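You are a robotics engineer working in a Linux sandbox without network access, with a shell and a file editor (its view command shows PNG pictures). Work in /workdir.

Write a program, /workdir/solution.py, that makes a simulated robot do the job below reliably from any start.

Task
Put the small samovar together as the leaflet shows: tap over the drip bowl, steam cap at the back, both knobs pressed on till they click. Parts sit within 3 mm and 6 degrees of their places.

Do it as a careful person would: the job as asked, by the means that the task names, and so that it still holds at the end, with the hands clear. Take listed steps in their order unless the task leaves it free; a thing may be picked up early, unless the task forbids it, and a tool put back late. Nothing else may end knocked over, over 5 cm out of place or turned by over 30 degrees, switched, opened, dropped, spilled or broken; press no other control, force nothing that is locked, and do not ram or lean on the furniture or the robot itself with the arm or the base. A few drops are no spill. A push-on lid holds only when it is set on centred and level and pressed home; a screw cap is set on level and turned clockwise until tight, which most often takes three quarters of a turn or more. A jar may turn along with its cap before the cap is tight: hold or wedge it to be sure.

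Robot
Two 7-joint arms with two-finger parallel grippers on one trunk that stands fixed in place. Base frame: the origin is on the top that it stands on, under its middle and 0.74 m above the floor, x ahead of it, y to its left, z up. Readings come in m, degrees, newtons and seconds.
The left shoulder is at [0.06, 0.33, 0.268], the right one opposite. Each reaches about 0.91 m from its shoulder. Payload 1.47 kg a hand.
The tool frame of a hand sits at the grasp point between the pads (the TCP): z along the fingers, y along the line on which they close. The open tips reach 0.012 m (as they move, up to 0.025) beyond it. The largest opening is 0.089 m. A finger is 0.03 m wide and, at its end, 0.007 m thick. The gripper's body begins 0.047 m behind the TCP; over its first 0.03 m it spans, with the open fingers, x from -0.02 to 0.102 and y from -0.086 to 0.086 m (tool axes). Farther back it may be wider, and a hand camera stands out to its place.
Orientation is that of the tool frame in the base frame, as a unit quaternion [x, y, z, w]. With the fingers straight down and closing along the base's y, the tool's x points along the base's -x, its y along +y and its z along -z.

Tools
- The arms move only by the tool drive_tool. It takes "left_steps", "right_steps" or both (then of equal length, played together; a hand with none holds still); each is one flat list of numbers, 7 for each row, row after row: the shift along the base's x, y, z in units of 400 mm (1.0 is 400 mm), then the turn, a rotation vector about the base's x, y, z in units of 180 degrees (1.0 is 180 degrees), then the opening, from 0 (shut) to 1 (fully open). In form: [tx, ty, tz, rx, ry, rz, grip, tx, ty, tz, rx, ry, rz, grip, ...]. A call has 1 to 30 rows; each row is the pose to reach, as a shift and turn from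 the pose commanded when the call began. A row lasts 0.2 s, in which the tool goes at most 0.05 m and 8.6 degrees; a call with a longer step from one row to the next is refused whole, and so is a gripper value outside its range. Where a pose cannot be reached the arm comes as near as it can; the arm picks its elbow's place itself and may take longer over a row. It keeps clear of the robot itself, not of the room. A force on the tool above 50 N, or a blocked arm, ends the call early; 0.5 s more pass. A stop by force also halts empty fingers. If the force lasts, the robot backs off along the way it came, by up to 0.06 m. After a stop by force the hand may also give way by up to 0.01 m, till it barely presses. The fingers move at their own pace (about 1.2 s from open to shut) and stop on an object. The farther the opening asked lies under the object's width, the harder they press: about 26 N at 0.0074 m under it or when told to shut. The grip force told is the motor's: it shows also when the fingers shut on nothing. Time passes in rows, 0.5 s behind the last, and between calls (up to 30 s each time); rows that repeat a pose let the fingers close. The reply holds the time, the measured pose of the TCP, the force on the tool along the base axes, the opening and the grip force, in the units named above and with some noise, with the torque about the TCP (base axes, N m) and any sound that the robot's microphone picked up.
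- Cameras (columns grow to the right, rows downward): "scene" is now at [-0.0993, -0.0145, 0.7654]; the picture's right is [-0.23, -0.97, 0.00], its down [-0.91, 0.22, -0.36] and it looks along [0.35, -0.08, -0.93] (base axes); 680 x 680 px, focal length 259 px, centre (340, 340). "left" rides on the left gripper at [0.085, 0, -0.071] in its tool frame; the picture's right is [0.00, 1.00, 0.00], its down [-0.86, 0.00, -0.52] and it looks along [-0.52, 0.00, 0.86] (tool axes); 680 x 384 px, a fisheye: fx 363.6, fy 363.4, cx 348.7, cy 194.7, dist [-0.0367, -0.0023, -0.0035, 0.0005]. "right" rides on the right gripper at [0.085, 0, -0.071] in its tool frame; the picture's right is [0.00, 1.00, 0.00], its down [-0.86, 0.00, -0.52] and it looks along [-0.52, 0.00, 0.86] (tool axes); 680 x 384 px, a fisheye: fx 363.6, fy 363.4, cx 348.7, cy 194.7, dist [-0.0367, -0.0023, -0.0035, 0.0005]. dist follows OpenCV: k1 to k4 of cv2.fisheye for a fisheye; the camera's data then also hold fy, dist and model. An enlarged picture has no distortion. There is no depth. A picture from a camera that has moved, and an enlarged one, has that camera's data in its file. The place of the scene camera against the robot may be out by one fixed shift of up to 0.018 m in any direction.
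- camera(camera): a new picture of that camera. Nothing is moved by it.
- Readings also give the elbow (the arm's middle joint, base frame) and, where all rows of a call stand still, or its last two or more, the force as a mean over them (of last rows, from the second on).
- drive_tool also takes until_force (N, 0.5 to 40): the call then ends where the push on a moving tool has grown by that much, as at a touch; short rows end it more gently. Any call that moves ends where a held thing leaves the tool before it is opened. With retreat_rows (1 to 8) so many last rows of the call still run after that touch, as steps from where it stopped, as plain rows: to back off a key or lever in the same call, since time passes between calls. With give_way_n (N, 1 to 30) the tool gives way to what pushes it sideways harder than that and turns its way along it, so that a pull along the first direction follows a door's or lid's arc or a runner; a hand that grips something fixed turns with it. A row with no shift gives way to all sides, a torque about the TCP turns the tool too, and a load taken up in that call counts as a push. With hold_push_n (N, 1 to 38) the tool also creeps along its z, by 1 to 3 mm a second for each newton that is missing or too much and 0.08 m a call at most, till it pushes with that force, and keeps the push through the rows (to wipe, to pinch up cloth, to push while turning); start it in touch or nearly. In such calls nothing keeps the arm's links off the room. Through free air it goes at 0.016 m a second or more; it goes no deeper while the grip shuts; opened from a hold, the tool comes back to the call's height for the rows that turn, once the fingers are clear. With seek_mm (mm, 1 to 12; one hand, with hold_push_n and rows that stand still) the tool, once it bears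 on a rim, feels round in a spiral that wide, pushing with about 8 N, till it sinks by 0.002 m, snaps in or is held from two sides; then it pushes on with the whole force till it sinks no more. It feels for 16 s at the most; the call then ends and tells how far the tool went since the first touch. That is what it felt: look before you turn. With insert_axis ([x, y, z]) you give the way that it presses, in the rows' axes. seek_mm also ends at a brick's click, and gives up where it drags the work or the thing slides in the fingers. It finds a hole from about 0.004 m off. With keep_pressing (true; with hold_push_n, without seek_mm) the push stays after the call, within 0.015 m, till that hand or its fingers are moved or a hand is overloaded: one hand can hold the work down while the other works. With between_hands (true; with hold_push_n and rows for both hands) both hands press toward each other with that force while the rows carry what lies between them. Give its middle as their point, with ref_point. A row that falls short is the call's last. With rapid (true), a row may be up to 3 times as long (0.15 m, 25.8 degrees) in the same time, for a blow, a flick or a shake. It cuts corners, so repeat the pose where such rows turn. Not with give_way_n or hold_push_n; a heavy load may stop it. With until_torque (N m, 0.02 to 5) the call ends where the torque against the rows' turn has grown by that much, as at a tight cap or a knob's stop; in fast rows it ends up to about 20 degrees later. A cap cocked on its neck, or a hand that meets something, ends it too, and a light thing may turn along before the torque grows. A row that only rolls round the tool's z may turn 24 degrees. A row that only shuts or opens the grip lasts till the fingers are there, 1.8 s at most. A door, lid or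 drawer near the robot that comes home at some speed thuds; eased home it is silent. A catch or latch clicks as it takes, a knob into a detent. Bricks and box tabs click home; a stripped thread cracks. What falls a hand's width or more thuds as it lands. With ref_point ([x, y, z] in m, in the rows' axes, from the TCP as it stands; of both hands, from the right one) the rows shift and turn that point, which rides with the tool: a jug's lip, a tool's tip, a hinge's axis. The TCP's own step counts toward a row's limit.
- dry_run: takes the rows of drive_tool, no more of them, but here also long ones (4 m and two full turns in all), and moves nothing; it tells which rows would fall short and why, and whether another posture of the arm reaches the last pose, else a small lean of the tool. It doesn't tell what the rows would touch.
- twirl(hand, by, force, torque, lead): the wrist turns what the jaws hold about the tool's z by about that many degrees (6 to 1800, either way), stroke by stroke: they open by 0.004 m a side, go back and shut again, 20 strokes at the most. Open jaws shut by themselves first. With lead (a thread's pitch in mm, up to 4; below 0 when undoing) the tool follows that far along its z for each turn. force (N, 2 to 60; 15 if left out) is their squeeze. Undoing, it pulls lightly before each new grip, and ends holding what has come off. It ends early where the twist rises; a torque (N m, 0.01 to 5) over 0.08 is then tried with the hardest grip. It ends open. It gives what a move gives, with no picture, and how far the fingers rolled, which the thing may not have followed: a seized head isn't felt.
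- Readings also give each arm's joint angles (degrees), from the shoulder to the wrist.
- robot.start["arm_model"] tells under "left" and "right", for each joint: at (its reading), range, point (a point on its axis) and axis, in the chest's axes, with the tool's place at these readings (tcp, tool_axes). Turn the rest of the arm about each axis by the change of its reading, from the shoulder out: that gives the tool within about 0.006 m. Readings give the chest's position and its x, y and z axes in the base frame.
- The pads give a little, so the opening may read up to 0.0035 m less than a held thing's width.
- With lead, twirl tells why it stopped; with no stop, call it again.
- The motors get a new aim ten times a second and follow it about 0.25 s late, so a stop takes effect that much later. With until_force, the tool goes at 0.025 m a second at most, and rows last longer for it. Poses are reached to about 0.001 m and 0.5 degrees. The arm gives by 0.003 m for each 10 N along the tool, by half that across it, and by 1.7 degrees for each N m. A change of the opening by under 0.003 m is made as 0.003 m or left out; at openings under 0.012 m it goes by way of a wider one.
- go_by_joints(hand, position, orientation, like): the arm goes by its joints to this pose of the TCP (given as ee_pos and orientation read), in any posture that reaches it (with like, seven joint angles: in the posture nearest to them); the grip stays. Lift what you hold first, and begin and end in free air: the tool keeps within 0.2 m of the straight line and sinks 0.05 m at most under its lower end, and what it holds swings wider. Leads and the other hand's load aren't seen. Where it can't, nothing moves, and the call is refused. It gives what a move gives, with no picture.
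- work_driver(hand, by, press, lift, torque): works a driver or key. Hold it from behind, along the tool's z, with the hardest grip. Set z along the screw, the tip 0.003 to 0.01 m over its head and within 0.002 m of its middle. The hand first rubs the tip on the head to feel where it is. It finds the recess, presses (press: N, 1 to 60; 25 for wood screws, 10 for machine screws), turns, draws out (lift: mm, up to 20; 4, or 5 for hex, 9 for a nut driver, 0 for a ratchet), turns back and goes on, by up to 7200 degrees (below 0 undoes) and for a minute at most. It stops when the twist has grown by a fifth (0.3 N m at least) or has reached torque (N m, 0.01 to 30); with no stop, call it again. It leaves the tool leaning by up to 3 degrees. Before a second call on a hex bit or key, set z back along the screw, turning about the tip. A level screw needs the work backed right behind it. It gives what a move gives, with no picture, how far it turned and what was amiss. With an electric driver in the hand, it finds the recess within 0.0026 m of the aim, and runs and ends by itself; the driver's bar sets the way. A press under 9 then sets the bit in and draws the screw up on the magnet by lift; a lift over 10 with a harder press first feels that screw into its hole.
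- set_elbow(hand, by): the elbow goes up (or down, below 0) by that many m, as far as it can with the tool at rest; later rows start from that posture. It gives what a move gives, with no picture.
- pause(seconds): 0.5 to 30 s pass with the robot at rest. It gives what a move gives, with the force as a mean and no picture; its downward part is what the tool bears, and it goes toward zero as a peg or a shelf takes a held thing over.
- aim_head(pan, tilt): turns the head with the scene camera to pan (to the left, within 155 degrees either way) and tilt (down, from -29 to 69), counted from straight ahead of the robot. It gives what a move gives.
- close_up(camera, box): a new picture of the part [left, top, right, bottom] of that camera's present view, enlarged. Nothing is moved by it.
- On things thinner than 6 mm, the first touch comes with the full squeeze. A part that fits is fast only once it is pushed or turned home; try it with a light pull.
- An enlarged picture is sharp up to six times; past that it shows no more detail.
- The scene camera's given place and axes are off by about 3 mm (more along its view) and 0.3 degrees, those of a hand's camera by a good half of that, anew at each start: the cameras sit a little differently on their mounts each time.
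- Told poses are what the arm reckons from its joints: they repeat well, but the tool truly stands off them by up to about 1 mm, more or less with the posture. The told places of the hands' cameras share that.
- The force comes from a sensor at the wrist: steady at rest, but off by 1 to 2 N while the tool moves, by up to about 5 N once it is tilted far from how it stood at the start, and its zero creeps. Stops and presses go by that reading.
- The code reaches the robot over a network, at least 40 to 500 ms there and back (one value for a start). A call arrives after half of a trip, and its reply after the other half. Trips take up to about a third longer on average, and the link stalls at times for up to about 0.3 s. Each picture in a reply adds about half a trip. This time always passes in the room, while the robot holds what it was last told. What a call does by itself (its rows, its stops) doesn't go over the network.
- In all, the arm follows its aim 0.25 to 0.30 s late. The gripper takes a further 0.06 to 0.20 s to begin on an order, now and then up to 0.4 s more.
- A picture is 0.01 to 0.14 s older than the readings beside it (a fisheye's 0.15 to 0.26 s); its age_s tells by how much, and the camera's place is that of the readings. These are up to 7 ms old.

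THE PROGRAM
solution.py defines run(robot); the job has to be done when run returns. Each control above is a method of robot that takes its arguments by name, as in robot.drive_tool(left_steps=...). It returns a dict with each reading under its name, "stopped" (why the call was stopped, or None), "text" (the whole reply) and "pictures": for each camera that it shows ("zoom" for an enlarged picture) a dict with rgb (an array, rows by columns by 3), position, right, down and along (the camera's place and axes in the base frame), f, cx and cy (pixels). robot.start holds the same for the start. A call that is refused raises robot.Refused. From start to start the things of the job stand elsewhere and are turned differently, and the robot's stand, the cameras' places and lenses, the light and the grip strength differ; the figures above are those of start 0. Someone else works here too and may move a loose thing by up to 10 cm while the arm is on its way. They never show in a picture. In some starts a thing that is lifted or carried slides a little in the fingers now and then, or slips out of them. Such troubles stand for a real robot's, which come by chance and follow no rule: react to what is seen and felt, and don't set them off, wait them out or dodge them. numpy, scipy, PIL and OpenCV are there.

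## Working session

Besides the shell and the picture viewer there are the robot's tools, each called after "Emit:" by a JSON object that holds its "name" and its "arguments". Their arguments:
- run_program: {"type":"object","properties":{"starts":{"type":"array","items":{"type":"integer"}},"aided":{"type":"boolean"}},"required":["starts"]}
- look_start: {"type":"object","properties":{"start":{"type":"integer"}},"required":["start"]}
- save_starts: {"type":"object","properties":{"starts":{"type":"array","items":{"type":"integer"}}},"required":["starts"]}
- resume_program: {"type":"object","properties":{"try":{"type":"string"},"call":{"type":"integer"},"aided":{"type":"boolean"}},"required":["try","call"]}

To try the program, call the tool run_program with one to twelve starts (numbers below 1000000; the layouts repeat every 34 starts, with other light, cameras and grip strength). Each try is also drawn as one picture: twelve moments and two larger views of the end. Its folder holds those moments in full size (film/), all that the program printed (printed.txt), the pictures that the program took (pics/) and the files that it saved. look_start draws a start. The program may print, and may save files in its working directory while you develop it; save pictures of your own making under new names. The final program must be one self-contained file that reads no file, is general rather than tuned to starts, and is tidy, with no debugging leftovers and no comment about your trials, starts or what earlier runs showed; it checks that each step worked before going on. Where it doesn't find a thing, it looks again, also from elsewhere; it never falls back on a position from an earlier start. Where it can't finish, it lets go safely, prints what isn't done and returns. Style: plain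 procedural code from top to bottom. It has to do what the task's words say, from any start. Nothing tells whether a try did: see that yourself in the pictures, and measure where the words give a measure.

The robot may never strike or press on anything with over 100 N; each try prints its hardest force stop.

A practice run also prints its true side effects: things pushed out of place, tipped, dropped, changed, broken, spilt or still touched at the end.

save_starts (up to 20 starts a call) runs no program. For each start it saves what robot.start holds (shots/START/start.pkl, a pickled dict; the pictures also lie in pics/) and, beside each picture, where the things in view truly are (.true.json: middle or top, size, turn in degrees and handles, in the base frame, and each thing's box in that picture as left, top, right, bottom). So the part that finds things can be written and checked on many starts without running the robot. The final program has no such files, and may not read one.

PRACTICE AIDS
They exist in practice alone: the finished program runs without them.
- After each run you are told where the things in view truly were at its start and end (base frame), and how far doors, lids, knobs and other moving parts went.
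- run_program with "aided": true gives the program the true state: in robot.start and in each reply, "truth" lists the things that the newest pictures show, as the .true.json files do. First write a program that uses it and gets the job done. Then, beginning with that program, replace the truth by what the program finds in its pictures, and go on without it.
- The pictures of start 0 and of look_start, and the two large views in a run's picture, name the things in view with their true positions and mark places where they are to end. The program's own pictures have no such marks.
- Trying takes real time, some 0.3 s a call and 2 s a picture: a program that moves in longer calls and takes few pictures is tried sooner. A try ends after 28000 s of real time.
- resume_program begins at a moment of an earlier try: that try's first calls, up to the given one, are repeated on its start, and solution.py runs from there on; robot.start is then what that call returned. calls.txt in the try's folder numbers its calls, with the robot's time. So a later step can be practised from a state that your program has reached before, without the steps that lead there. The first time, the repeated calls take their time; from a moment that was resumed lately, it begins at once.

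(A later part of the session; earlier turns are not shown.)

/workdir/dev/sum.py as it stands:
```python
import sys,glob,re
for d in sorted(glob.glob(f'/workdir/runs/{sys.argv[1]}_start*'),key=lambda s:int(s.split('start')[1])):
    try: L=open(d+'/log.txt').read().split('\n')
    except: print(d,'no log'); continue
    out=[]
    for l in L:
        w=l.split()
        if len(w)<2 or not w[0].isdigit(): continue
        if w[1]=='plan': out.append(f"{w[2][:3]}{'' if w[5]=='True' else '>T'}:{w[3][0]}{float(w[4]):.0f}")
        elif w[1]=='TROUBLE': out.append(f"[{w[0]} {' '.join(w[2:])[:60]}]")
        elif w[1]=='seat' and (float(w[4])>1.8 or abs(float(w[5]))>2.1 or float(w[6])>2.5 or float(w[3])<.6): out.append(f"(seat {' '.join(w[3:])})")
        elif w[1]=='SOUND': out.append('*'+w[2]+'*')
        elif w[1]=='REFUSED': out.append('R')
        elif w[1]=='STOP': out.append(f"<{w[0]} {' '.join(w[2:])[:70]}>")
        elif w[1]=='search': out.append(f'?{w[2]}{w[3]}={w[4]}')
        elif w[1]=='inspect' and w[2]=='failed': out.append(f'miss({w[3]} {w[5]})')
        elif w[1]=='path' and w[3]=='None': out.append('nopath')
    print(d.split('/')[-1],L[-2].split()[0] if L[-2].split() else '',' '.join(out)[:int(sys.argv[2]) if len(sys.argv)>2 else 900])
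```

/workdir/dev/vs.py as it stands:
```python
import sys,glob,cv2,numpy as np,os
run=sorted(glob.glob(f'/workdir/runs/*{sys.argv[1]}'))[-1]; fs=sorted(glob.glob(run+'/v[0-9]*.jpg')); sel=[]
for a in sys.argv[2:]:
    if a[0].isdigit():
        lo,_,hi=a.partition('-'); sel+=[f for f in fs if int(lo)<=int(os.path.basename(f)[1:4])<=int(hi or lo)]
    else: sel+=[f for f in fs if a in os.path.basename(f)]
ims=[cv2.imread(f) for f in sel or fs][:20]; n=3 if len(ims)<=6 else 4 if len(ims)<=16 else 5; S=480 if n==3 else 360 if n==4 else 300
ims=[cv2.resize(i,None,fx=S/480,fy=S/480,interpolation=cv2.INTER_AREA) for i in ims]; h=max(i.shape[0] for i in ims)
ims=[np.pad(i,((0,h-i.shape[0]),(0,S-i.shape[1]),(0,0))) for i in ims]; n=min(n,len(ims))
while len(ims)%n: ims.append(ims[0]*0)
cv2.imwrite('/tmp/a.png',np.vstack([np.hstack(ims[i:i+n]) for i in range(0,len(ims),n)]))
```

Emit:
{"name": "run_program", "arguments": {"starts": [28,29,30,36,37,38,40,41]}}

```text
start 28: the program ran to its end; ended at 976 s after 671 calls; force stops 0; side effects: none; picture: runs/037_start28/film.png
truly, at the start (base frame, m): samovar foot middle [0.3, 0.11, 0.03], turned 19.0 degrees; samovar tank middle [0.458, 0.432, 0.089], turned -103.0 degrees; drip bowl middle [0.23, 0.424, 0.024], turned 57.0 degrees; fire grate middle [0.208, 0.323, 0.026], turned 129.0 degrees; tap plug middle [0.263, -0.266, 0.036], turned -76.0 degrees; samovar cover middle [0.477, -0.203, 0.024], turned -97.0 degrees; steam cap middle [0.308, -0.27, 0.021], turned 150.0 degrees; samovar crown middle [0.29, -0.365, 0.027], turned -175.0 degrees; flue damper middle [0.527, -0.304, 0.024], turned -172.0 degrees; cover knob middle [0.387, -0.223, 0.018], turned -7.0 degrees; cover knob middle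 [0.347, -0.249, 0.019], turned -164.0 degrees; samovar leaflet middle [0.628, 0.085, 0.133], turned -90.0 degrees; samovar parts board middle [0.36, -0.225, 0.015], turned -90.0 degrees; samovar tank board middle [0.344, 0.41, 0.011], turned -88.0 degrees
truly, at the end (base frame, m): samovar foot middle [0.3, 0.11, 0.03], turned 19.0 degrees; samovar tank middle [0.299, 0.114, 0.128], turned 18.0 degrees; drip bowl middle [0.322, 0.047, 0.022], turned 62.0 degrees; tap plug middle [0.318, 0.058, 0.109], turned -162.0 degrees; samovar cover middle [0.291, 0.138, 0.168], turned 19.0 degrees; steam cap middle [0.278, 0.178, 0.177], turned 3.0 degrees; samovar crown middle [0.291, 0.138, 0.202], turned -67.0 degrees; flue damper middle [0.292, 0.137, 0.22], turned -151.0 degrees; cover knob middle [0.332, 0.151, 0.178], turned 45.0 degrees; cover knob middle [0.25, 0.124, 0.178], turned -39.0 degrees
the samovar is put together

start 29: the program ran to its end; ended at 1500 s after 907 calls; force stops 0; side effects: none; picture: runs/037_start29/film.png
truly, at the start (base frame, m): samovar foot middle [0.27, -0.153, 0.03], turned -156.0 degrees; samovar tank middle [0.334, 0.142, 0.09], turned -97.0 degrees; drip bowl middle [0.164, 0.21, 0.024], turned -115.0 degrees; fire grate middle [0.173, 0.038, 0.026], turned 55.0 degrees; tap plug middle [0.472, -0.422, 0.027], turned 122.0 degrees; samovar cover middle [0.368, -0.357, 0.024], turned -3.0 degrees; steam cap middle [0.266, -0.506, 0.021], turned 34.0 degrees; samovar crown middle [0.214, -0.382, 0.029], turned -86.0 degrees; flue damper middle [0.41, -0.506, 0.029], turned 169.0 degrees; cover knob middle [0.335, -0.446, 0.019], turned 122.0 degrees; cover knob middle [0.221, -0.476, 0.019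], turned 17.0 degrees; samovar leaflet middle [0.578, -0.165, 0.133], turned -90.0 degrees; samovar tank board middle [0.293, 0.147, 0.011], turned -97.0 degrees
truly, at the end (base frame, m): samovar foot middle [0.27, -0.153, 0.03], turned -156.0 degrees; samovar tank middle [0.273, -0.158, 0.128], turned -156.0 degrees; drip bowl middle [0.244, -0.091, 0.022], turned 103.0 degrees; tap plug middle [0.248, -0.103, 0.109], turned 24.0 degrees; samovar cover middle [0.283, -0.18, 0.168], turned -156.0 degrees; steam cap middle [0.301, -0.219, 0.177], turned 28.0 degrees; samovar crown middle [0.283, -0.18, 0.202], turned -106.0 degrees; flue damper middle [0.283, -0.18, 0.22], turned 33.0 degrees; cover knob middle [0.323, -0.162, 0.178], turned 134.0 degrees; cover knob middle [0.244, -0.198, 0.178], turned -113.0 degrees
the knob may have been moved
the knob slipped out
the samovar is put together

start 30: the program ran to its end; ended at 1398 s after 871 calls; force stops 0; side effects: none; picture: runs/037_start30/film.png
truly, at the start (base frame, m): samovar foot middle [0.293, -0.151, 0.03], turned 145.0 degrees; samovar tank middle [0.32, 0.247, 0.089], turned -56.0 degrees; drip bowl middle [0.162, 0.168, 0.024], turned -82.0 degrees; fire grate middle [0.195, 0.026, 0.026], turned 168.0 degrees; tap plug middle [0.26, -0.566, 0.036], turned 157.0 degrees; samovar cover middle [0.368, -0.428, 0.024], turned -18.0 degrees; steam cap middle [0.186, -0.487, 0.021], turned 50.0 degrees; samovar crown middle [0.172, -0.375, 0.029], turned 71.0 degrees; flue damper middle [0.38, -0.544, 0.029], turned -94.0 degrees; cover knob middle [0.268, -0.378, 0.019], turned -64.0 degrees; cover knob middle [0.254, -0.462, 0.019], turned 81.0 degrees; samovar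 leaflet middle [0.578, -0.165, 0.133], turned -90.0 degrees; samovar tank board middle [0.311, 0.145, 0.011], turned -89.0 degrees
truly, at the end (base frame, m): samovar foot middle [0.293, -0.151, 0.03], turned 145.0 degrees; samovar tank middle [0.29, -0.156, 0.128], turned 145.0 degrees; drip bowl middle [0.331, -0.097, 0.022], turned -130.0 degrees; tap plug middle [0.324, -0.107, 0.109], turned -35.0 degrees; samovar cover middle [0.276, -0.176, 0.168], turned 145.0 degrees; steam cap middle [0.251, -0.21, 0.177], turned 150.0 degrees; samovar crown middle [0.277, -0.176, 0.202], turned 21.0 degrees; flue damper middle [0.276, -0.176, 0.22], turned 141.0 degrees; cover knob middle [0.241, -0.151, 0.178], turned -93.0 degrees
the cover slipped out
the knob slipped out
the samovar is put together

start 36: the program ran to its end; ended at 1338 s after 877 calls; force stops 0; side effects: none; picture: runs/037_start36/film.png
truly, at the start (base frame, m): samovar foot middle [0.388, -0.169, 0.03], turned -177.0 degrees; samovar tank middle [0.382, 0.233, 0.089], turned 86.0 degrees; drip bowl middle [0.229, 0.203, 0.024], turned -125.0 degrees; fire grate middle [0.225, -0.024, 0.026], turned -143.0 degrees; tap plug middle [0.505, -0.642, 0.036], turned 101.0 degrees; samovar cover middle [0.419, -0.396, 0.022], turned 80.0 degrees; steam cap middle [0.227, -0.541, 0.021], turned -62.0 degrees; samovar crown middle [0.393, -0.521, 0.029], turned 48.0 degrees; flue damper middle [0.224, -0.614, 0.029], turned -57.0 degrees; cover knob middle [0.289, -0.455, 0.018], turned 79.0 degrees; cover knob middle [0.289, -0.527, 0.018], turned 55.0 degrees; samovar leaflet middle [0.628, -0.215, 0.133], turned -90.0 degrees; samovar tank board middle [0.34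, 0.111, 0.011], turned -83.0 degrees
truly, at the end (base frame, m): samovar foot middle [0.388, -0.169, 0.03], turned -177.0 degrees; samovar tank middle [0.388, -0.174, 0.128], turned -175.0 degrees; drip bowl middle [0.386, -0.101, 0.022], turned -167.0 degrees; tap plug middle [0.384, -0.115, 0.109], turned -175.0 degrees; samovar cover middle [0.39, -0.198, 0.168], turned -175.0 degrees; steam cap middle [0.394, -0.241, 0.177], turned 17.0 degrees; samovar crown middle [0.39, -0.198, 0.202], turned 62.0 degrees; flue damper middle [0.39, -0.198, 0.22], turned 112.0 degrees; cover knob middle [0.433, -0.195, 0.178], turned 24.0 degrees; cover knob middle [0.348, -0.202, 0.178], turned 176.0 degrees
the crown slipped out
the samovar is put together

start 37: the program ran to its end; ended at 1055 s after 612 calls; force stops 0; side effects: none; picture: runs/037_start37/film.png
truly, at the start (base frame, m): samovar foot middle [0.338, -0.234, 0.03], turned -71.0 degrees; samovar tank middle [0.433, 0.179, 0.089], turned -170.0 degrees; drip bowl middle [0.247, 0.241, 0.021], turned -38.0 degrees; fire grate middle [0.258, 0.099, 0.026], turned 51.0 degrees; tap plug middle [0.256, -0.526, 0.036], turned 87.0 degrees; samovar cover middle [0.463, -0.511, 0.024], turned -159.0 degrees; steam cap middle [0.202, -0.534, 0.021], turned 124.0 degrees; samovar crown middle [0.207, -0.411, 0.026], turned 29.0 degrees; flue damper middle [0.305, -0.631, 0.029], turned -100.0 degrees; cover knob middle [0.322, -0.397, 0.013], turned 124.0 degrees; cover knob middle [0.217, -0.48, 0.018], turned 129.0 degrees; samovar tank board middle [0.355, 0.093, 0.011], turned -94.0 degrees; samovar leaflet middle [0.628, -0.215, 0.133], turned -90.0 degrees
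truly, at the end (base frame, m): samovar foot middle [0.338, -0.234, 0.03], turned -71.0 degrees; samovar tank middle [0.433, 0.179, 0.089], turned -170.0 degrees; drip bowl middle [0.253, 0.018, 0.024], turned 3.0 degrees; fire grate middle [0.365, -0.225, 0.053], turned -150.0 degrees; tap plug middle [0.256, -0.526, 0.036], turned 87.0 degrees; samovar cover middle [0.463, -0.511, 0.024], turned -159.0 degrees; steam cap middle [0.202, -0.534, 0.021], turned 124.0 degrees; samovar crown middle [0.207, -0.411, 0.026], turned 29.0 degrees; flue damper middle [0.305, -0.631, 0.029], turned -100.0 degrees; cover knob middle [0.322, -0.397, 0.013], turned 124.0 degrees; cover knob middle [0.217, -0.48, 0.018], turned 129.0 degrees
the grate slipped out
the bowl slipped out
the bowl slipped out
the bowl can't be put in its place
not done: bowl, tank, plug, cover, cap, knob, knob, crown, damper

start 38: the program ran to its end; ended at 1402 s after 931 calls; force stops 0; side effects: none; picture: runs/037_start38/film.png
truly, at the start (base frame, m): samovar foot middle [0.263, -0.208, 0.03], turned 19.0 degrees; samovar tank middle [0.366, 0.188, 0.089], turned 131.0 degrees; drip bowl middle [0.196, 0.234, 0.024], turned -117.0 degrees; fire grate middle [0.155, -0.008, 0.026], turned 174.0 degrees; tap plug middle [0.381, -0.388, 0.027], turned 23.0 degrees; samovar cover middle [0.344, -0.481, 0.024], turned -170.0 degrees; steam cap middle [0.148, -0.669, 0.009], turned 2.0 degrees; samovar crown middle [0.102, -0.47, 0.027], turned 12.0 degrees; flue damper middle [0.094, -0.626, 0.024], turned 177.0 degrees; cover knob middle [0.228, -0.459, 0.018], turned 94.0 degrees; cover knob middle [0.211, -0.551, 0.018], turned -47.0 degrees; samovar leaflet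 middle [0.529, -0.227, 0.133], turned -89.0 degrees; samovar tank board middle [0.241, 0.11, 0.011], turned -90.0 degrees; samovar parts board middle [0.26, -0.525, 0.015], turned -90.0 degrees
truly, at the end (base frame, m): samovar foot middle [0.263, -0.208, 0.03], turned 19.0 degrees; samovar tank middle [0.261, -0.202, 0.128], turned 19.0 degrees; drip bowl middle [0.284, -0.271, 0.022], turned -38.0 degrees; tap plug middle [0.281, -0.259, 0.109], turned 18.0 degrees; samovar cover middle [0.254, -0.179, 0.168], turned 19.0 degrees; steam cap middle [0.241, -0.138, 0.177], turned 11.0 degrees; samovar crown middle [0.254, -0.179, 0.202], turned -33.0 degrees; flue damper middle [0.254, -0.179, 0.22], turned -73.0 degrees; cover knob middle [0.295, -0.165, 0.178], turned -103.0 degrees; cover knob middle [0.214, -0.193, 0.178], turned 57.0 degrees; samovar parts board middle [0.26, -0.525, 0.015], turned -90.0 degrees
the knob may have been moved
the samovar is put together

start 40: the program ran to its end; ended at 1221 s after 782 calls; force stops 0; side effects: none; picture: runs/037_start40/film.png
truly, at the start (base frame, m): samovar foot middle [0.377, -0.231, 0.03], turned 73.0 degrees; samovar tank middle [0.487, 0.108, 0.089], turned -177.0 degrees; drip bowl middle [0.197, 0.196, 0.021], turned 126.0 degrees; fire grate middle [0.302, 0.087, 0.026], turned -89.0 degrees; tap plug middle [0.265, -0.569, 0.036], turned -154.0 degrees; samovar cover middle [0.408, -0.448, 0.024], turned -172.0 degrees; steam cap middle [0.465, -0.537, 0.021], turned 59.0 degrees; samovar crown middle [0.215, -0.67, 0.025], turned -55.0 degrees; flue damper middle [0.208, -0.45, 0.029], turned 141.0 degrees; cover knob middle [0.281, -0.423, 0.019], turned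 106.0 degrees; cover knob middle [0.265, -0.517, 0.019], turned -82.0 degrees; samovar tank board middle [0.359, 0.073, 0.011], turned -89.0 degrees; samovar leaflet middle [0.628, -0.215, 0.133], turned -90.0 degrees; samovar parts board middle [0.356, -0.529, 0.015], turned -89.0 degrees
truly, at the end (base frame, m): samovar foot middle [0.377, -0.231, 0.03], turned 73.0 degrees; samovar tank middle [0.372, -0.23, 0.128], turned 73.0 degrees; drip bowl middle [0.441, -0.251, 0.022], turned 36.0 degrees; tap plug middle [0.43, -0.247, 0.109], turned -106.0 degrees; samovar cover middle [0.349, -0.223, 0.168], turned 74.0 degrees; steam cap middle [0.309, -0.21, 0.177], turned 87.0 degrees; samovar crown middle [0.35, -0.222, 0.202], turned -29.0 degrees; flue damper middle [0.35, -0.223, 0.22], turned 64.0 degrees; cover knob middle [0.362, -0.182, 0.178], turned 78.0 degrees; cover knob middle [0.337, -0.264, 0.178], turned -63.0 degrees
the left arm finds no way
the left arm finds no way
the samovar is put together

start 41: the program ran to its end; ended at 1014 s after 668 calls; force stops 0; side effects: none; picture: runs/037_start41/film.png
truly, at the start (base frame, m): samovar foot middle [0.427, -0.255, 0.03], turned 2.0 degrees; samovar tank middle [0.397, 0.214, 0.089], turned -136.0 degrees; drip bowl middle [0.234, 0.128, 0.024], turned -12.0 degrees; fire grate middle [0.424, 0.004, 0.026], turned -129.0 degrees; tap plug middle [0.466, -0.568, 0.036], turned -84.0 degrees; samovar cover middle [0.433, -0.481, 0.024], turned -92.0 degrees; steam cap middle [0.272, -0.635, 0.021], turned -6.0 degrees; samovar crown middle [0.241, -0.483, 0.029], turned 30.0 degrees; flue damper middle [0.219, -0.587, 0.029], turned -43.0 degrees; cover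 knob middle [0.276, -0.391, 0.019], turned -71.0 degrees; cover knob middle [0.356, -0.437, 0.019], turned 83.0 degrees; samovar tank board middle [0.356, 0.096, 0.011], turned -88.0 degrees; samovar leaflet middle [0.632, -0.238, 0.133], turned -90.0 degrees
truly, at the end (base frame, m): samovar foot middle [0.427, -0.255, 0.03], turned 2.0 degrees; samovar tank middle [0.426, -0.249, 0.128], turned 1.0 degrees; drip bowl middle [0.43, -0.321, 0.022], turned 170.0 degrees; fire grate middle [0.427, -0.225, 0.053], turned 158.0 degrees; tap plug middle [0.427, -0.309, 0.109], turned -179.0 degrees; samovar cover middle [0.426, -0.225, 0.168], turned 0.0 degrees; steam cap middle [0.427, -0.182, 0.177], turned -169.0 degrees; samovar crown middle [0.426, -0.225, 0.202], turned 46.0 degrees; flue damper middle [0.425, -0.225, 0.22], turned 153.0 degrees; cover knob middle [0.469, -0.225, 0.178], turned -82.0 degrees; cover knob middle [0.383, -0.225, 0.178], turned -82.0 degrees
the samovar is put together
```

```bash
cd /workdir && python dev/sum.py 037 1000; grep -v -E "^[0-9]+ (path|survey)" runs/037_start37/log.txt | cut -c1-140 | head -120
```

```text
037_start28 967 gra:l3 R R bow:l2 tan:l0 plu:r3 cov:r0 cap:l1 kno>T:l6 kno:l1 *snap* kno>T:r10 kno:r0 *snap* cro:r1 dam:r1
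037_start29 1488 gra:r1 bow:r2 tan:l0 plu>T:r1 plu:l4 cov:r1 cap:r1 kno>T:r9 kno:r2 ?knob0=0.83 [890 the knob may have been moved] kno:r3 *snap* kno>T:r11 [1052 the knob slipped out] kno>T:r7 kno:r1 *snap* cro:r2 dam:r0
037_start30 1391 gra:r1 bow:r2 tan:l0 plu>T:r1 plu:l4 cov:r1 <591 stopped in row 6 (right hand): the held thing left the tool; the comma> [593 the cover slipped out] cov:r1 cap:r2 kno>T:r7 kno:r1 *snap* kno>T:r9 [950 the knob slipped out] miss(knob 0) ?knob0=0.87 kno>T:r6 kno:r0 *snap* cro:r3 dam:r1 (seat 0.74 0.61 0.16 2.52 0)
037_start36 1330 gra:r1 bow:r1 tan:l1 plu>T:r1 plu:l3 cov:r1 [631 not seated] cov:r0 cap:r1 kno>T:r9 kno:r0 *snap* kno>T:r7 kno:r1 *snap* cro:r1 [1096 the crown slipped out] cro:r0 dam:r1
037_start37 1044 gra:r1 <140 stopped in row 6 (right hand): the held thing left the tool; the comma> [141 the grate slipped out] gra:r1 bow:l2 [245 the bowl slipped out] miss(bowl 0) ?bowl0=0.78 bow>T:l20 bow>T:l19 bow>T:l19 bow>T:l19 bow>T:l19 bow>T:l19 bow>T:l19 bow>T:l19 bow>T:l19 bow>T:l19 bow>T:l19 bow>T:l19 <884 stopped in row 7 (left hand): the held thing left the tool; the comman> [886 the bowl slipped out] bow>T:l19 bow>T:l19 bow>T:l19
037_start38 1395 gra:l0 bow:l3 R R tan:l0 plu:r4 cov:r1 cap>T:r8 cap:r1 kno>T:r8 ?knob0=0.88 [770 the knob may have been moved] kno>T:r5 kno:r0 *snap* kno>T:r7 kno:r1 *snap* cro>T:r4 R cro:l1 dam:r1
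037_start40 1214 gra:r0 bow:r2 tan:r1 plu:r3 nopath [345 the left arm finds no way] plu:r3 cov:r1 cap:r1 kno>T:l9 nopath [612 the left arm finds no way] kno>T:r8 R kno:r1 *snap* kno>T:r7 kno:r1 *snap* cro:r1 dam:r2 (seat 0.82 1.81 -0.97 0.63 0) (seat 0.71 2.15 0.02 2.74 0)
037_start41 1006 gra:r0 bow:r0 tan:r1 plu:r3 cov:r0 cap:r1 kno>T:r8 kno:r0 *snap* kno>T:r8 kno:r1 *snap* cro:r1 dam:r1
105 inspect foot 2 0.89 0.87 [0.3654 -0.2248 -0.0011 t0.1 y-70.8]
118 inspect grate 2 0.90 0.89 [0.2578 0.0995 0.0089 t0.4 y-0.0]
118 plan grate right 0.57 True 0.38 0.14 [0.37 -0.22 0.08] None
132 before grasp 0.91 [0.09 -0.15 0.03]
137 at grasp [-0.01 0.19 0.27] 0.18
138 gripped 14.80 14.80 [0.20 0.10 -0.10]
140   STOP stopped in row 6 (right hand): the held thing left the tool; the commanded pose is now the measured one
141 TROUBLE the grate slipped out
154 inspect grate 2 0.90 0.90 [0.2578 0.0994 0.0091 t0.4 y-0.1]
154 plan grate right 0.51 True 0.36 0.14 [0.37 -0.22 0.08] None
167 before grasp 0.89 [0.01 -0.19 0.03]
171 at grasp [-0.21 0.16 -0.49] 0.17
173 gripped 14.80 14.80 [0.20 -0.10 0.00]
186 held 0.86 [-0.38 0.24 0.54] [0.17 -0.80 -0.00]
186 target 0.77 [0.17 -0.45 0.28]
188 held 0.82 [-0.28 0.38 0.70] [-0.03 -0.86 0.00]
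188 target 0.78 [0.09 0.11 0.20]
194 inserted 0 0 [0.01 0.02 -0.06] [-0.10 -0.10 1.10]
194 held 0.85 [0.16 0.22 0.50] [0.21 -1.01 0.00]
194 height 0.14
207 parent foot 0.74 [-0.01 -0.05 0.85]
207 seat grate 0.88 0.09 -0.12 0.09 0
226 inspect bowl 2 0.88 0.86 [0.2465 0.2348 0.0074 t24.6 y0.5]
226 plan bowl left 2.26 True 22.38 14.96 [0.28 -0.25 0.05] None
234 before grasp 0.98 [-0.59 -0.01 0.80]
238 at grasp [-0.09 0.49 -0.39] 0.19
240 gripped 55.40 55.60 [0.60 -0.10 0.20]
245 TROUBLE the bowl slipped out
258 inspect failed bowl 2 0
279 search bowl 0 0.78 [0.2967 0.3939 0.0293 t179.5 y167.5]
291 inspect bowl 2 0.79 0.73 [0.2967 0.3939 0.0294 t178.8 y-74.0]
291 plan bowl left 19.61 False 0.00 0.00 [0.25 0.02 0.04] None
313 before grasp 0.66 [-0.26 0.19 0.33]
317 at grasp [-0.24 -0.11 -0.10] 0.15
318 gripped 52.60 56.00 [0.20 0.00 0.60]
332 set down None [0.75 0.60 0.49]
346 inspect bowl 2 0.79 0.69 [0.2536 0.0195 0.0383 t178.9 y44.2]
346 plan bowl left 18.62 False 0.00 0.00 [0.25 0.02 0.04] None
369 before grasp 0.79 [0.24 -0.46 0.34]
373 at grasp [0.07 0.43 0.42] 0.18
375 gripped 51.90 56.00 [0.50 0.30 0.30]
382 set down None [-0.12 -0.12 0.30]
392 inspect bowl 2 0.79 0.67 [0.2524 0.0181 0.0386 t178.9 y38.2]
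392 plan bowl left 18.75 False 0.00 0.00 [0.25 0.02 0.04] None
417 before grasp 0.60 [0.17 -0.74 0.01]
421 at grasp [0.06 0.12 0.48] 0.22
423 gripped 52.60 56.00 [0.60 -0.10 0.60]
435 set down None [-0.23 0.28 0.01]
445 inspect bowl 2 0.74 0.61 [0.2522 0.0195 0.0380 t179.4 y-105.5]
445 plan bowl left 18.82 False 0.00 0.00 [0.25 0.02 0.04] None
470 before grasp 0.61 [0.11 0.22 0.08]
475 at grasp [0.51 0.41 0.29] 0.19
476 gripped 52.60 56.00 [0.50 0.20 0.50]
484 set down None [0.18 -0.32 -0.23]
494 inspect bowl 2 0.77 0.65 [0.2528 0.0188 0.0379 t179.2 y27.3]
494 plan bowl left 18.74 False 0.00 0.00 [0.25 0.02 0.04] None
520 before grasp 0.78 [0.10 -0.50 0.46]
524 at grasp [-0.03 -0.11 0.71] 0.27
525 gripped 52.30 56.00 [0.40 0.00 0.50]
533 set down None [-0.04 0.27 -0.16]
543 inspect bowl 2 0.76 0.64 [0.2526 0.0186 0.0383 t179.3 y-65.0]
543 plan bowl left 18.76 False 0.00 0.00 [0.27 0.02 0.04] None
568 before grasp 0.78 [0.20 -0.25 0.41]
572 at grasp [0.17 0.03 0.35] 0.29
574 gripped 52.60 56.00 [0.80 -0.20 0.80]
582 set down None [-0.33 -0.02 -0.52]
592 inspect bowl 2 0.80 0.69 [0.2722 0.0189 0.0386 t178.9 y61.7]
592 plan bowl left 18.67 False 0.00 0.00 [0.27 0.02 0.04] None
620 before grasp 0.77 [0.22 -0.18 0.14]
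623 at grasp [0.06 -0.28 0.28] 0.29
625 gripped 50.30 56.00 [0.40 0.10 0.70]
632 set down None [0.19 0.39 0.11]
642 inspect bowl 2 0.76 0.63 [0.2727 0.0190 0.0382 t179.3 y67.2]
642 plan bowl left 18.70 False 0.00 0.00 [0.25 0.02 0.04] None
666 before grasp 0.56 [-0.27 -0.09 0.17]
670 at grasp [0.38 -0.33 0.46] 0.10
671 gripped 51.90 56.00 [0.10 0.40 0.50]
678 set down None [-0.32 -0.23 -0.32]
694 inspect bowl 2 0.75 0.62 [0.2528 0.0187 0.0384 t179.0 y88.2]
694 plan bowl left 18.64 False 0.00 0.00 [0.25 0.02 0.04] None
716 before grasp 0.59 [-0.53 0.21 0.06]
720 at grasp [0.05 -0.15 0.05] 0.12
722 gripped 50.30 56.00 [0.40 0.10 0.60]
729 set down None [0.38 0.27 -0.72]
745 inspect bowl 2 0.73 0.57 [0.2531 0.0182 0.0385 t179.0 y-52.6]
745 plan bowl left 18.83 False 0.00 0.00 [0.27 0.02 0.04] None
774 before grasp 0.77 [0.13 -0.25 0.19]
778 at grasp [-0.00 0.34 0.22] 0.12
780 gripped 51.90 56.00 [0.20 -0.10 0.60]
792 set down None [-0.13 -0.02 -0.03]
802 inspect bowl 2 0.77 0.65 [0.2730 0.0183 0.0379 t179.3 y73.7]
802 plan bowl left 18.72 False 0.00 0.00 [0.25 0.02 0.04] None
829 before grasp 0.77 [0.28 -0.12 0.46]
833 at grasp [0.20 0.27 -0.13] 0.20
835 gripped 50.30 56.00 [0.90 0.20 0.70]
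842 set down None [-0.24 -0.23 0.01]
852 inspect bowl 2 0.75 0.63 [0.2525 0.0189 0.0381 t179.1 y80.9]
852 plan bowl left 18.80 False 0.00 0.00 [0.27 0.02 0.04] None
877 before grasp 0.80 [-0.09 -0.12 0.38]
880 at grasp [0.12 -0.05 0.04] 0.29
882 gripped 52.60 56.00 [0.60 -0.10 0.60]
884   STOP stopped in row 7 (left hand): the held thing left the tool; the commanded pose is now the measured one
886 TROUBLE the bowl slipped out
895 inspect bowl 2 0.76 0.64 [0.2513 0.0193 0.0386 t178.6 y10.7]
895 plan bowl left 18.79 False 0.00 0.00 [0.25 0.02 0.04] None
924 before grasp 0.58 [0.21 -0.50 0.02]
928 at grasp [0.34 0.53 0.48] 0.12
929 gripped 52.60 56.00 [0.30 0.30 0.60]
942 set down None [0.15 0.07 -0.21]
952 inspect bowl 2 0.70 0.54 [0.2529 0.0193 0.0381 t179.0 y-40.0]
952 plan bowl left 18.67 False 0.00 0.00 [0.25 0.02 0.04] None
976 before grasp 0.55 [0.10 -0.05 0.22]
980 at grasp [-0.41 0.07 0.37] 0.12
982 gripped 52.30 56.00 [0.30 -0.10 0.80]
989 set down None [-0.23 0.07 0.45]
1002 inspect bowl 2 0.79 0.69 [0.2524 0.0184 0.0383 t179.0 y141.5]
1002 plan bowl left 18.74 False 0.00 0.00 [0.25 0.02 0.04] None
1028 before grasp 0.78 [-0.00 -0.16 0.39]
1032 at grasp [0.06 0.25 0.36] 0.35
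1034 gripped 52.30 56.00 [0.00 -0.30 -0.10]
```

```bash
cd /workdir && cat src/c_parts.py; cat dev/off.py; ls runs/037_start37/*.jpg | sed 's/.*\///' | sed -n 14,26p | tr '\n' ' '; python dev/vs.py 037_start37 18 19 21
```

```text
TAP, BOWL_AT, STUD = 84, 96, 43
KEYED = {'foot': 360, 'tank': 360, 'cover': 360, 'plug': 180}
PIECES = {
    'foot': [
        block(BRASS, disc_points(70.6, 0, (1.6, 7.6)) + disc_points(32.6, -BOWL_AT, (1.6, 7.6))),
        lathe(BRASS, [(51, 7.6), (49.8, 7.6), (49.8, 11.6), (31.2, 18.3), (31.2, 52.5), (33, 60),
                      (26.9, 60), (26.9, 34.3), (0, 34.3)]),
        lathe(BRASS, [(23, 7.6), (21.4, 7.6), (21.4, 11), (18.6, 11), (18.6, 7.6), (17, 7.6)],
              (0, -BOWL_AT, 0))],
    'grate': [
        lathe(BLACK, [(0, 0), (24.7, 0), (24.7, 4.85), (3.9, 4.85), (3.9, 20), (7.4, 21.85),
                      (7.4, 31.6), (6.85, 33.5), (0, 33.5)])],
    'bowl': [
        lathe(COPPER, [(0, 0), (17.7, 0), (17.5, 7), (25.6, 15.2), (27.8, 29.2), (26.6, 30.2),
                       (24, 17), (15.4, 3.5), (0, 3.5)])],
    'tank': [
        lathe([BRASS] * 9 + [OTHER] * 3 + [COPPER] * 3,
              [(17, 0), (24.5, 0), (26, 1.5), (26, 11), (36, 11), (52.3, 31.2), (57.9, 55), (58.1, 83),
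               (55, 112), (50.75, 112), (53, 65), (49, 32.2), (19.45, 32.2), (19.45, 160),
               (17.5, 160), (17, 0)]),
        lathe(BRASS, [(0, 23), (3.9, 23), (9.1, 32), (10, 54.1), (6.05, 54.1), (6.05, 33), (0, 33)],
              (0, -TAP, 0)),
        rod(BRASS, (0, -56, 38.2), (0, -75, 38.2), 5),
        rod(BRASS, (0, -93, 37), (0, -101, 34.5), 3.35),
        rod(BRASS, (0, -101, 34.5), (0, -101.9, 16.3), 3.35)]
    + [rod(OTHER, (s * 75.95, -14, 97.1), (s * 75.95, 14, 97.1), 5.55) for s in (-1, 1)]
    + [rod(BRASS, (s * a, y, p), (s * b, y, q), 2.2) for s in (-1, 1) for y in (-16, 16)
       for a, p, b, q in ((57, 81, 73.4, 86), (73.4, 86, 75.5, 100))],
    'plug': [
        lathe(BRASS, [(0, 0), (3.8, 0), (4.9, 1.5), (4.9, 20.5), (7.9, 20.5), (7.9, 23.45), (4, 26),
                      (0, 26)]),
        block(BRASS, [(s * x, y, z) for s in (-1, 1) for y in (-2.27, 2.27)
                      for x, z in ((3.8, 24.7), (13.4, 37.6), (9.9, 47.9), (0, 54))])],
    'cover': [
        lathe(BRASS, [(21.1, 0), (48.5, 0), (50, 1.5), (50, 6.2), (56.9, 6.2), (56.9, 9.25),
                      (29.7, 9.25), (27, 13), (27, 28.3), (21.1, 28.3), (21.1, 0)]),
        lathe(COPPER, [(4.9, 9), (4.9, 20), (3.75, 21.25), (0, 21.25)], (0, STUD, 0))]
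    + [lathe(BRASS, [(2.95, 9), (2.95, 19.2), (1.9, 20.25), (0, 20.25)], (s * STUD, 0, 0))
       for s in (-1, 1)],
    'cap': [
        lathe(COPPER, [(0, 12), (5.3, 12), (5.3, 1), (6.25, 0), (8.9, 0), (8.9, 15.6), (2.9, 20),
                       (3.5, 22.7), (3, 23.7), (0, 23.7)])],
    'knob': [
        lathe(BLACK, [(0, 11), (3.2, 11), (3.2, 0.8), (4, 0), (6.95, 0), (7.4, 9.9), (9.55, 13.55),
                      (9, 22.4), (5, 24.8), (0, 25)])],
    'crown': [
        lathe(BRASS, [(20.8, 0), (26, 0), (24.7, 13.2), (26.5, 30.2), (29.55, 39.8), (26.95, 39.8),
                      (23.45, 28), (21.7, 12.8), (20.8, 12.8), (20.8, 0)])],
    'damper': [
        lathe([COPPER] * 7 + [BLACK] * 5,
              [(0, 0), (14.5, 0), (15.6, 1), (15.6, 8.1), (19.85, 8.1), (19.85, 10.1), (3.95, 15.1),
               (3.95, 23.7), (5.3, 23.7), (8.85, 26.9), (8.85, 37.85), (7.15, 39.9), (0, 39.9)])],
    'tank board': [
        box(BOARD, (-130, 130), (-150, 150), (0, 9)),
        lathe(BOARD, [(35, 9), (35, 22), (28, 22), (28, 9)], (0, 65, 0))],
    'parts board': [
        box(BOARD, (-130, 130), (-150, 150), (0, 9)),
        lathe(BOARD, [(13, 9), (13, 30), (6, 30), (6, 9)], (90, 100, 0))],
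    'leaflet': [
        block(PAPER, [(x, y + d, z) for x in (-210, 210) for d in (0, 4)
                      for y, z in ((-96.5, 0), (52, 265))]),
        box(PAPER, (-210, 210), (-94, 96.5), (0, 3))],
    'finger': [
        block(OTHER, plate(14.6, 1.9, 1.1, 38, (0, 1.8))),
        block(OTHER, plate(15.95, 2.15, 0.5, 40, (1.8, 6.9))),
        box(OTHER, (-8.1, 8.1), (6.9, 13.7), (-40, -11.9))],
}
EDGE_STEP = {'foot': 3.0, 'tank': 2.5, 'cover': 2.0, 'bowl': 1.5, 'crown': 1.5, 'grate': 1.2,
             'tank board': 4.0, 'parts board': 4.0, 'leaflet': 7.0}
SHAPES = {kind: make_shape(pieces, EDGE_STEP.get(kind, 0.8), 7.0 if kind == 'leaflet' else 2.5)
          for kind, pieces in PIECES.items()}
from data import *
R=pickle.load(open('/workdir/dev/refs.pkl','rb'))
class Fake:
    class Refused(Exception): pass
def setup(run):
    r=Fake(); n=int(run.split('start')[1]); r.start=pickle.load(open(f'/workdir/shots/{n}/start.pkl','rb')); begin(r); STATE['reply']=dict(r.start)
    if not os.path.exists('/workdir/dev/truths.pkl'): pickle.dump({k:load(k)[2] for k in RUNS},open('/workdir/dev/truths.pkl','wb'))
    T=pickle.load(open('/workdir/dev/truths.pkl','rb'))[run]
    things=[{'kind':o['kind'],'pose':o['pose'].copy(),'placed':False,'at seat':False} for o in R[run]]
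    for t in T:
        k=t['name'].replace('samovar ','')
        if k in('leaflet','tank board','parts board'): things.append(dict(kind=k,pose=pose([*t['centre'][:2],0],about(UP,t['yaw'])),placed=False))
    STATE['things']=things; room=room_of(things)
    for h,side in(('right',-1),('left',1)):
        j=PARKED; STATE['reply'][h+'_joint angles']=j; stand_by(h)
    return things
SE={'grate':('foot',(0,0,34.3),26),'bowl':('foot',(0,-96,7.6),4),'tank':('foot',(0,0,49),19),'plug':('tank',(0,-84,33.6),21),'cover':('tank',(0,0,105.8),55),'cap':('cover',(0,43,9.25),12),'knob':('cover',(43,0,9.25),11),'crown':('cover',(0,0,28.3),26),'damper':('tank',(0,0,152),8)}
def desc(t,pl):
    if not pl: return 'NONE'
    a=t['pose']@pl['grasp']; b=pl['end']; g=b@inv(pl['grasp'])
    return f"{pl['hand'][0]}{pl['cost']:.1f} {angle(a[:3,2],-UP):.0f}>{angle(b[:3,2],-UP):.0f}"+('' if pl['aim']['seat'] else f" T{angle(g[:3,2],UP):.0f}")
if __name__=='__main__':
  for run in RUNS[int(sys.argv[1])::2]:
    things=setup(run); line=run[4:]; k=1; t00=time.time()
    get=lambda kind:[t for t in things if t['kind']==kind and not(kind=='knob' and t['placed'])][0]
    for kind in('grate','bowl','tank','plug','cover','cap','knob','knob','crown','damper'):
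        t=get(kind); par,at,depth=SE[kind]; at=np.array(at)*MM
        if kind=='knob': at=at*[k,1,1]; k=-k
        t.update(parent=get(par),seat=at,depth=depth*MM); t['set down']=0; line+=f" |{kind[:3]}({angle(t['pose'][:3,2],UP):.0f})"
        for i in range(4):
            pl=choose_plan(t); line+=' '+desc(t,pl)
            if not pl or pl['aim']['seat']: break
            g=pl['end']@inv(pl['grasp']); ax=g[:3,2]; t['set down']+=1
            turn=np.eye(3) if ax[2]>.3 else swing(UP,unit(ax*[1,1,0])-.05*UP)
            t['pose']=resting(SHAPES[kind],g[:3,3],turn[None])[0]; t['pose'][2,3]+=floor_levels(g[None,:3,3])[0]
        t['pose']=seat_pose(t); t['placed']=True
    print(line,f't{time.time()-t00:.0f}',flush=True)
v014_inspect_bowl.jpg v015_pick_bowl.jpg v016_miss_bowl.jpg v017_miss_bowl.jpg v018_inspect_bowl.jpg v019_inspect_bowl.jpg v020_pick_bowl.jpg v021_inspect_bowl.jpg v022_inspect_bowl.jpg v023_pick_bowl.jpg v024_inspect_bowl.jpg v025_inspect_bowl.jpg v026_pick_bowl.jpg 
```

View /tmp/a.png

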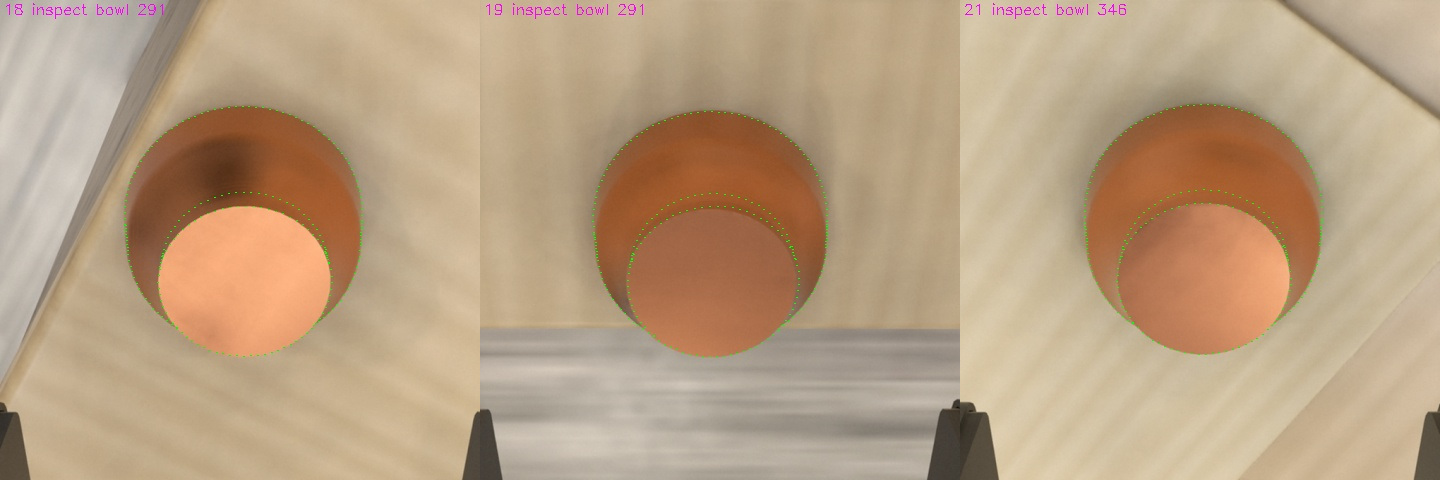

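```bash
cd /workdir && cat src/e_find.py | sed -n 1,175p; grep -n "def resting" -A10 src/*.py
```

```text
# ---------------------------------------------------------------- finding things by their colour

COARSE = 4


def ramp(values, middle, width):
    return np.clip((values - middle) / width + 0.5, 0, 1)


def tones(view):
    """Redness, blueness and brightness of each pixel, as logarithms."""
    red, green, blue = np.log(view['image'] + 10).transpose(2, 0, 1)
    return np.dstack([red - green, blue - green, green])


def wood_tone(views):
    """The table's colour as one camera sees it."""
    points = grid(np.arange(0.12, 0.45, 0.01), np.arange(-0.35, 0.35, 0.01), [0])
    seen = []
    for view in views:
        pixels = project(view, points)
        seen.append(sample(tones(view), pixels[None])[0, inside(view, pixels) & ~unseen(view, points)])
    return np.median(np.vstack(seen), 0)


def paint(view, wood):
    """Gives a view maps of how much its pixels look like each stuff and which the robot hides."""
    tone = tones(view) - wood.astype(np.float32)
    woody = norm(tone[..., :2]) < 0.07
    red, blue, light = tone.transpose(2, 0, 1)
    light = light - (np.median(light[woody]) if woody.mean() > 0.02 else 0)
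    copper = ramp(red + 0.3 * blue, 0.16, 0.1)
    brass = np.maximum(ramp(-blue - 1.3 * red, 0.13, 0.1), ramp(light, 0.3, 0.1) * ramp(-red, 0.12, 0.08))
    black = ramp(2 * np.maximum(blue, 0) - light, 0.85, 0.4) * (1 - copper) * (1 - brass)
    paper = ramp(blue, 0.14, 0.08) * ramp(light, -0.2, 0.2)
    other = np.max([brass, copper, black, paper], 0)
    board = ramp(0.6 * blue - red + 0.15 * light, 0.02, 0.25)
    maps = [np.maximum(m, 0.35 * other) for m in (brass, copper, black)] + [other, board, paper]
    view['stuff'] = [m.astype(np.float32) for m in maps]
    rows, columns = (np.arange(0, n + COARSE, COARSE) for n in red.shape)
    view['rays'] = rays(view, np.dstack(np.meshgrid(columns, rows)))
    view['robot'] = unseen(view, view['camera'][:3, 3] + 3 * view['rays'].reshape(-1, 3))
    return view


def free_map(view, things):
    """A coarse map of the pixels that show neither the robot nor one of the things."""
    eye = view['camera'][:3, 3]
    taken = view['robot'] | hidden(eye + 3 * view['rays'].reshape(-1, 3), eye, things)
    free = ~taken.reshape(view['rays'].shape[:2])
    return cv2.erode(free.astype(np.float32), cv2.getStructuringElement(cv2.MORPH_CROSS, (3, 3)))


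def look_up(view, free, points, stuffs):
    """For an image of points: how well a view shows them, and that times their likeness to stuffs."""
    pixels = project(view, points)
    weight = sample(free, pixels / COARSE) * inside(view, pixels)
    return [weight] + [weight * sample(view['stuff'][stuff], pixels) for stuff in stuffs]


def stuffs_of(shape):
    return sorted({int(s) for piece in shape['pieces'] for s in np.atleast_1d(piece['stuff'])})


def plan_points(middle, half, cell, height):
    steps = np.arange(-half, half + 1) * cell
    return (grid(steps, steps, [height]) + [*middle[:2], 0]).reshape(len(steps), len(steps), 3)


def likely_places(shape, views, frees, middle, reach, count):
    """Places within reach of middle where a patch of a shape's size and colour lies on the table."""
    cell, stuffs = max(shape['radius'] / 7, 3 * MM), stuffs_of(shape)
    points = plan_points(middle, int((reach + 2 * shape['radius']) / cell), cell,
                         middle[2] + shape['middle'][2] + 3 * MM)
    weight = own = 0
    for view, free in zip(views, frees):
        maps = look_up(view, free, points, stuffs)
        weight, own = weight + maps[0], own + np.max(maps[1:], 0)
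    near, wide = (cv2.GaussianBlur(own, (0, 0), size) / (cv2.GaussianBlur(weight, (0, 0), size) + 0.3)
                  for size in np.array([0.4, 1.1]) * shape['radius'] / cell)
    score = (near - wide) * (1.2 - wide)
    peaks = (score >= cv2.dilate(score, np.ones((7, 7)))) & (score > 0.01)
    peaks &= norm(points[..., :2] - middle[:2]) < reach
    peaks &= (points[..., 0] > -0.1) & (points[..., 0] < 0.8)
    return points[peaks][np.argsort(-score[peaks])[:count]]


def match(shape, poses, views, frees, shifts=7, lifts=(0,)):
    """Compares a shape's silhouettes at poses with the views, each at its best small shift.

    Returns the shifted poses and how well they agree, from 0 to 1.
    """
    cell, half, stuffs = shape['radius'] / 12, 22, stuffs_of(shape)
    middle, side = spot(poses, shape['middle']).mean(0), 2 * half + 1
    shared = joint = area = 0
    for view, free in zip(views, frees):
        eye = view['camera'][:3, 3]
        maps = np.array([look_up(view, free, plan_points(middle, half + shifts, cell, middle[2] + lift),
                                 stuffs + [OTHER]) for lift in lifts])
        if angle(eye - middle, UP) > 62 or maps[0, 0].mean() < 0.05:
            continue
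        windows = np.lib.stride_tricks.sliding_window_view(maps, (side, side), (2, 3))
        windows = windows.transpose(1, 0, 2, 3, 4, 5).reshape(len(stuffs) + 2, -1, side * side)
        way = unit(plan_points(middle, half, cell, middle[2]).reshape(-1, 3) - eye)
        labels = np.full((len(poses), side * side), -1)
        for label, p in zip(labels, poses):
            near = norm(np.cross(spot(p, shape['middle']) - eye, way)) < shape['radius']
            far, stuff = cast(shape, spot(inv(p), eye), way[near] @ p[:3, :3])
            label[near] = np.where(np.isinf(far), -1, stuff)
        body = (labels >= 0).astype(np.float32)
        halo = np.array([cv2.dilate(b.reshape(side, side), np.ones((7, 7))).ravel() for b in body]) - body
        shared = shared + sum((labels == s).astype(np.float32) @ w.T for s, w in zip(stuffs, windows[1:]))
        joint = joint + body @ windows[0].T + halo @ windows[-1].T
        area = np.maximum(area, body.sum(1, keepdims=True))
    if np.ndim(shared) == 0:
        return poses, np.zeros(len(poses))
    score = shared / (joint + (0.5 if len(views) > 3 else 0.15) * area + 1)
    steps = np.arange(-shifts, shifts + 1) * cell
    return shifted(poses, grid(lifts, steps, steps)[score.argmax(1)][:, [1, 2, 0]]), score.max(1)


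def solids(things):
    return [(SHAPES[thing['kind']], thing['pose']) for thing in things]


def tall(things):
    return [thing for thing in things if 'board' not in thing['kind']]


def best_fit(guesses, views, hides, reach):
    """Of guesses, given as (kind, pose on the table), the one whose edges fit the views best."""
    fits = []
    for kind, p in guesses:
        move, found = fit([(SHAPES[kind], p)], views, reach, [0.6 * reach] * 2 + [0, 0, 0, 3], hides, rounds=5)
        fits.append({'kind': kind, 'pose': move @ p, 'sure': found, 'placed': False})
    return max(fits, key=lambda thing: thing['sure'])


def find_leaflet(views):
    """The leaflet on its stand: a slope that shows paper in all views, with none round it."""
    across, up = grid(np.linspace(-1.2, 1.2, 9), np.linspace(-0.1, 1.1, 7)).T
    points = np.c_[210 * across, 148.5 * up - 96.5, 265 * up] * MM
    inner = (np.abs(across) < 1) & (np.abs(up - 0.5) < 0.5)
    x, y, yaw = grid(np.arange(0.3, 0.8, 0.02), np.arange(-0.6, 0.61, 0.03), range(-130, -49, 8)).T
    poses = pose(np.c_[x, y, 0 * x], about(UP, yaw))
    weight = paper = 0
    for view in views:
        smooth = dict(view, stuff=[cv2.morphologyEx(view['stuff'][PAPER], cv2.MORPH_CLOSE, np.ones((25, 25)))])
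        maps = look_up(smooth, free_map(view, []), carry(poses, points), [0])
        weight, paper = weight + maps[0], paper + maps[1]
    share = paper / (weight + 0.3)
    score = share[:, inner].mean(1) - share[:, ~inner].mean(1)
    return best_fit([('leaflet', p) for p in poses[np.argsort(-score)[:5]]], views, [], 25 * MM)


def find_board(views, others):
    """One of the two boards, found by the step in colour round its edge."""
    cell, hides, size = 5 * MM, solids(tall(others)), SHAPES['tank board']['hull'].max(0)[:2]
    points, local = plan_points([0.3, 0], 190, cell, 5 * MM), plan_points([0, 0], 55, cell, 0)
    weight = own = 0
    for view in views:
        maps = look_up(view, free_map(view, hides), points, [BOARD, OTHER])
        weight, own = weight + maps[0] * (1 - maps[2]), own + maps[1] * (1 - maps[2])
    apart = (points[..., 0] > 0.1) & (points[..., 0] < 0.8)
    for other in others:
        apart &= norm(points - other['pose'][:3, 3]) > (0.2 if 'board' in other['kind'] else 0)
    tries = []
    for yaw in range(0, 180, 3):
        flat, score = (local @ about(UP, yaw))[..., :2], 0
        for axis, sign in grid((0, 1), (-1, 1)):
            out = sign * flat[..., axis] - size[axis]
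            within, means, seen = np.abs(flat[..., 1 - axis]) < size[1 - axis], [], 1
            for band in (np.abs(out + 2 * cell) < 2 * cell, np.abs(out - 2 * cell) < 2 * cell):
                kernel = (band & within) / np.float32(np.sum(band & within))
                total = cv2.filter2D(weight, -1, kernel)
src/e_find.py:185:def resting(shape, place, turns):
src/e_find.py-186-    """Poses of a shape turned in these ways and lying at the height of place, its middle over it."""
src/e_find.py-187-    low = ((shape['hull'] - shape['middle']) @ turns[:, 2].T).min(0)
src/e_find.py-188-    return pose(place - low[:, None] * UP, turns) @ pose(-shape['middle'])
src/e_find.py-189-
src/e_find.py-190-
src/e_find.py-191-def ways_to_lie(kind, count, most_tilt):
src/e_find.py-192-    axes = np.vstack([UP, -UP, sphere_points(count)])
src/e_find.py-193-    turns = swing(UP, axes[angle(axes, UP) <= most_tilt])
src/e_find.py-194-    spins = about(UP, {'foot': range(0, 360, 10), 'tank': range(0, 360, 20),
src/e_find.py-195-                       'plug': range(0, 180, 45)}.get(kind, [0]))
```

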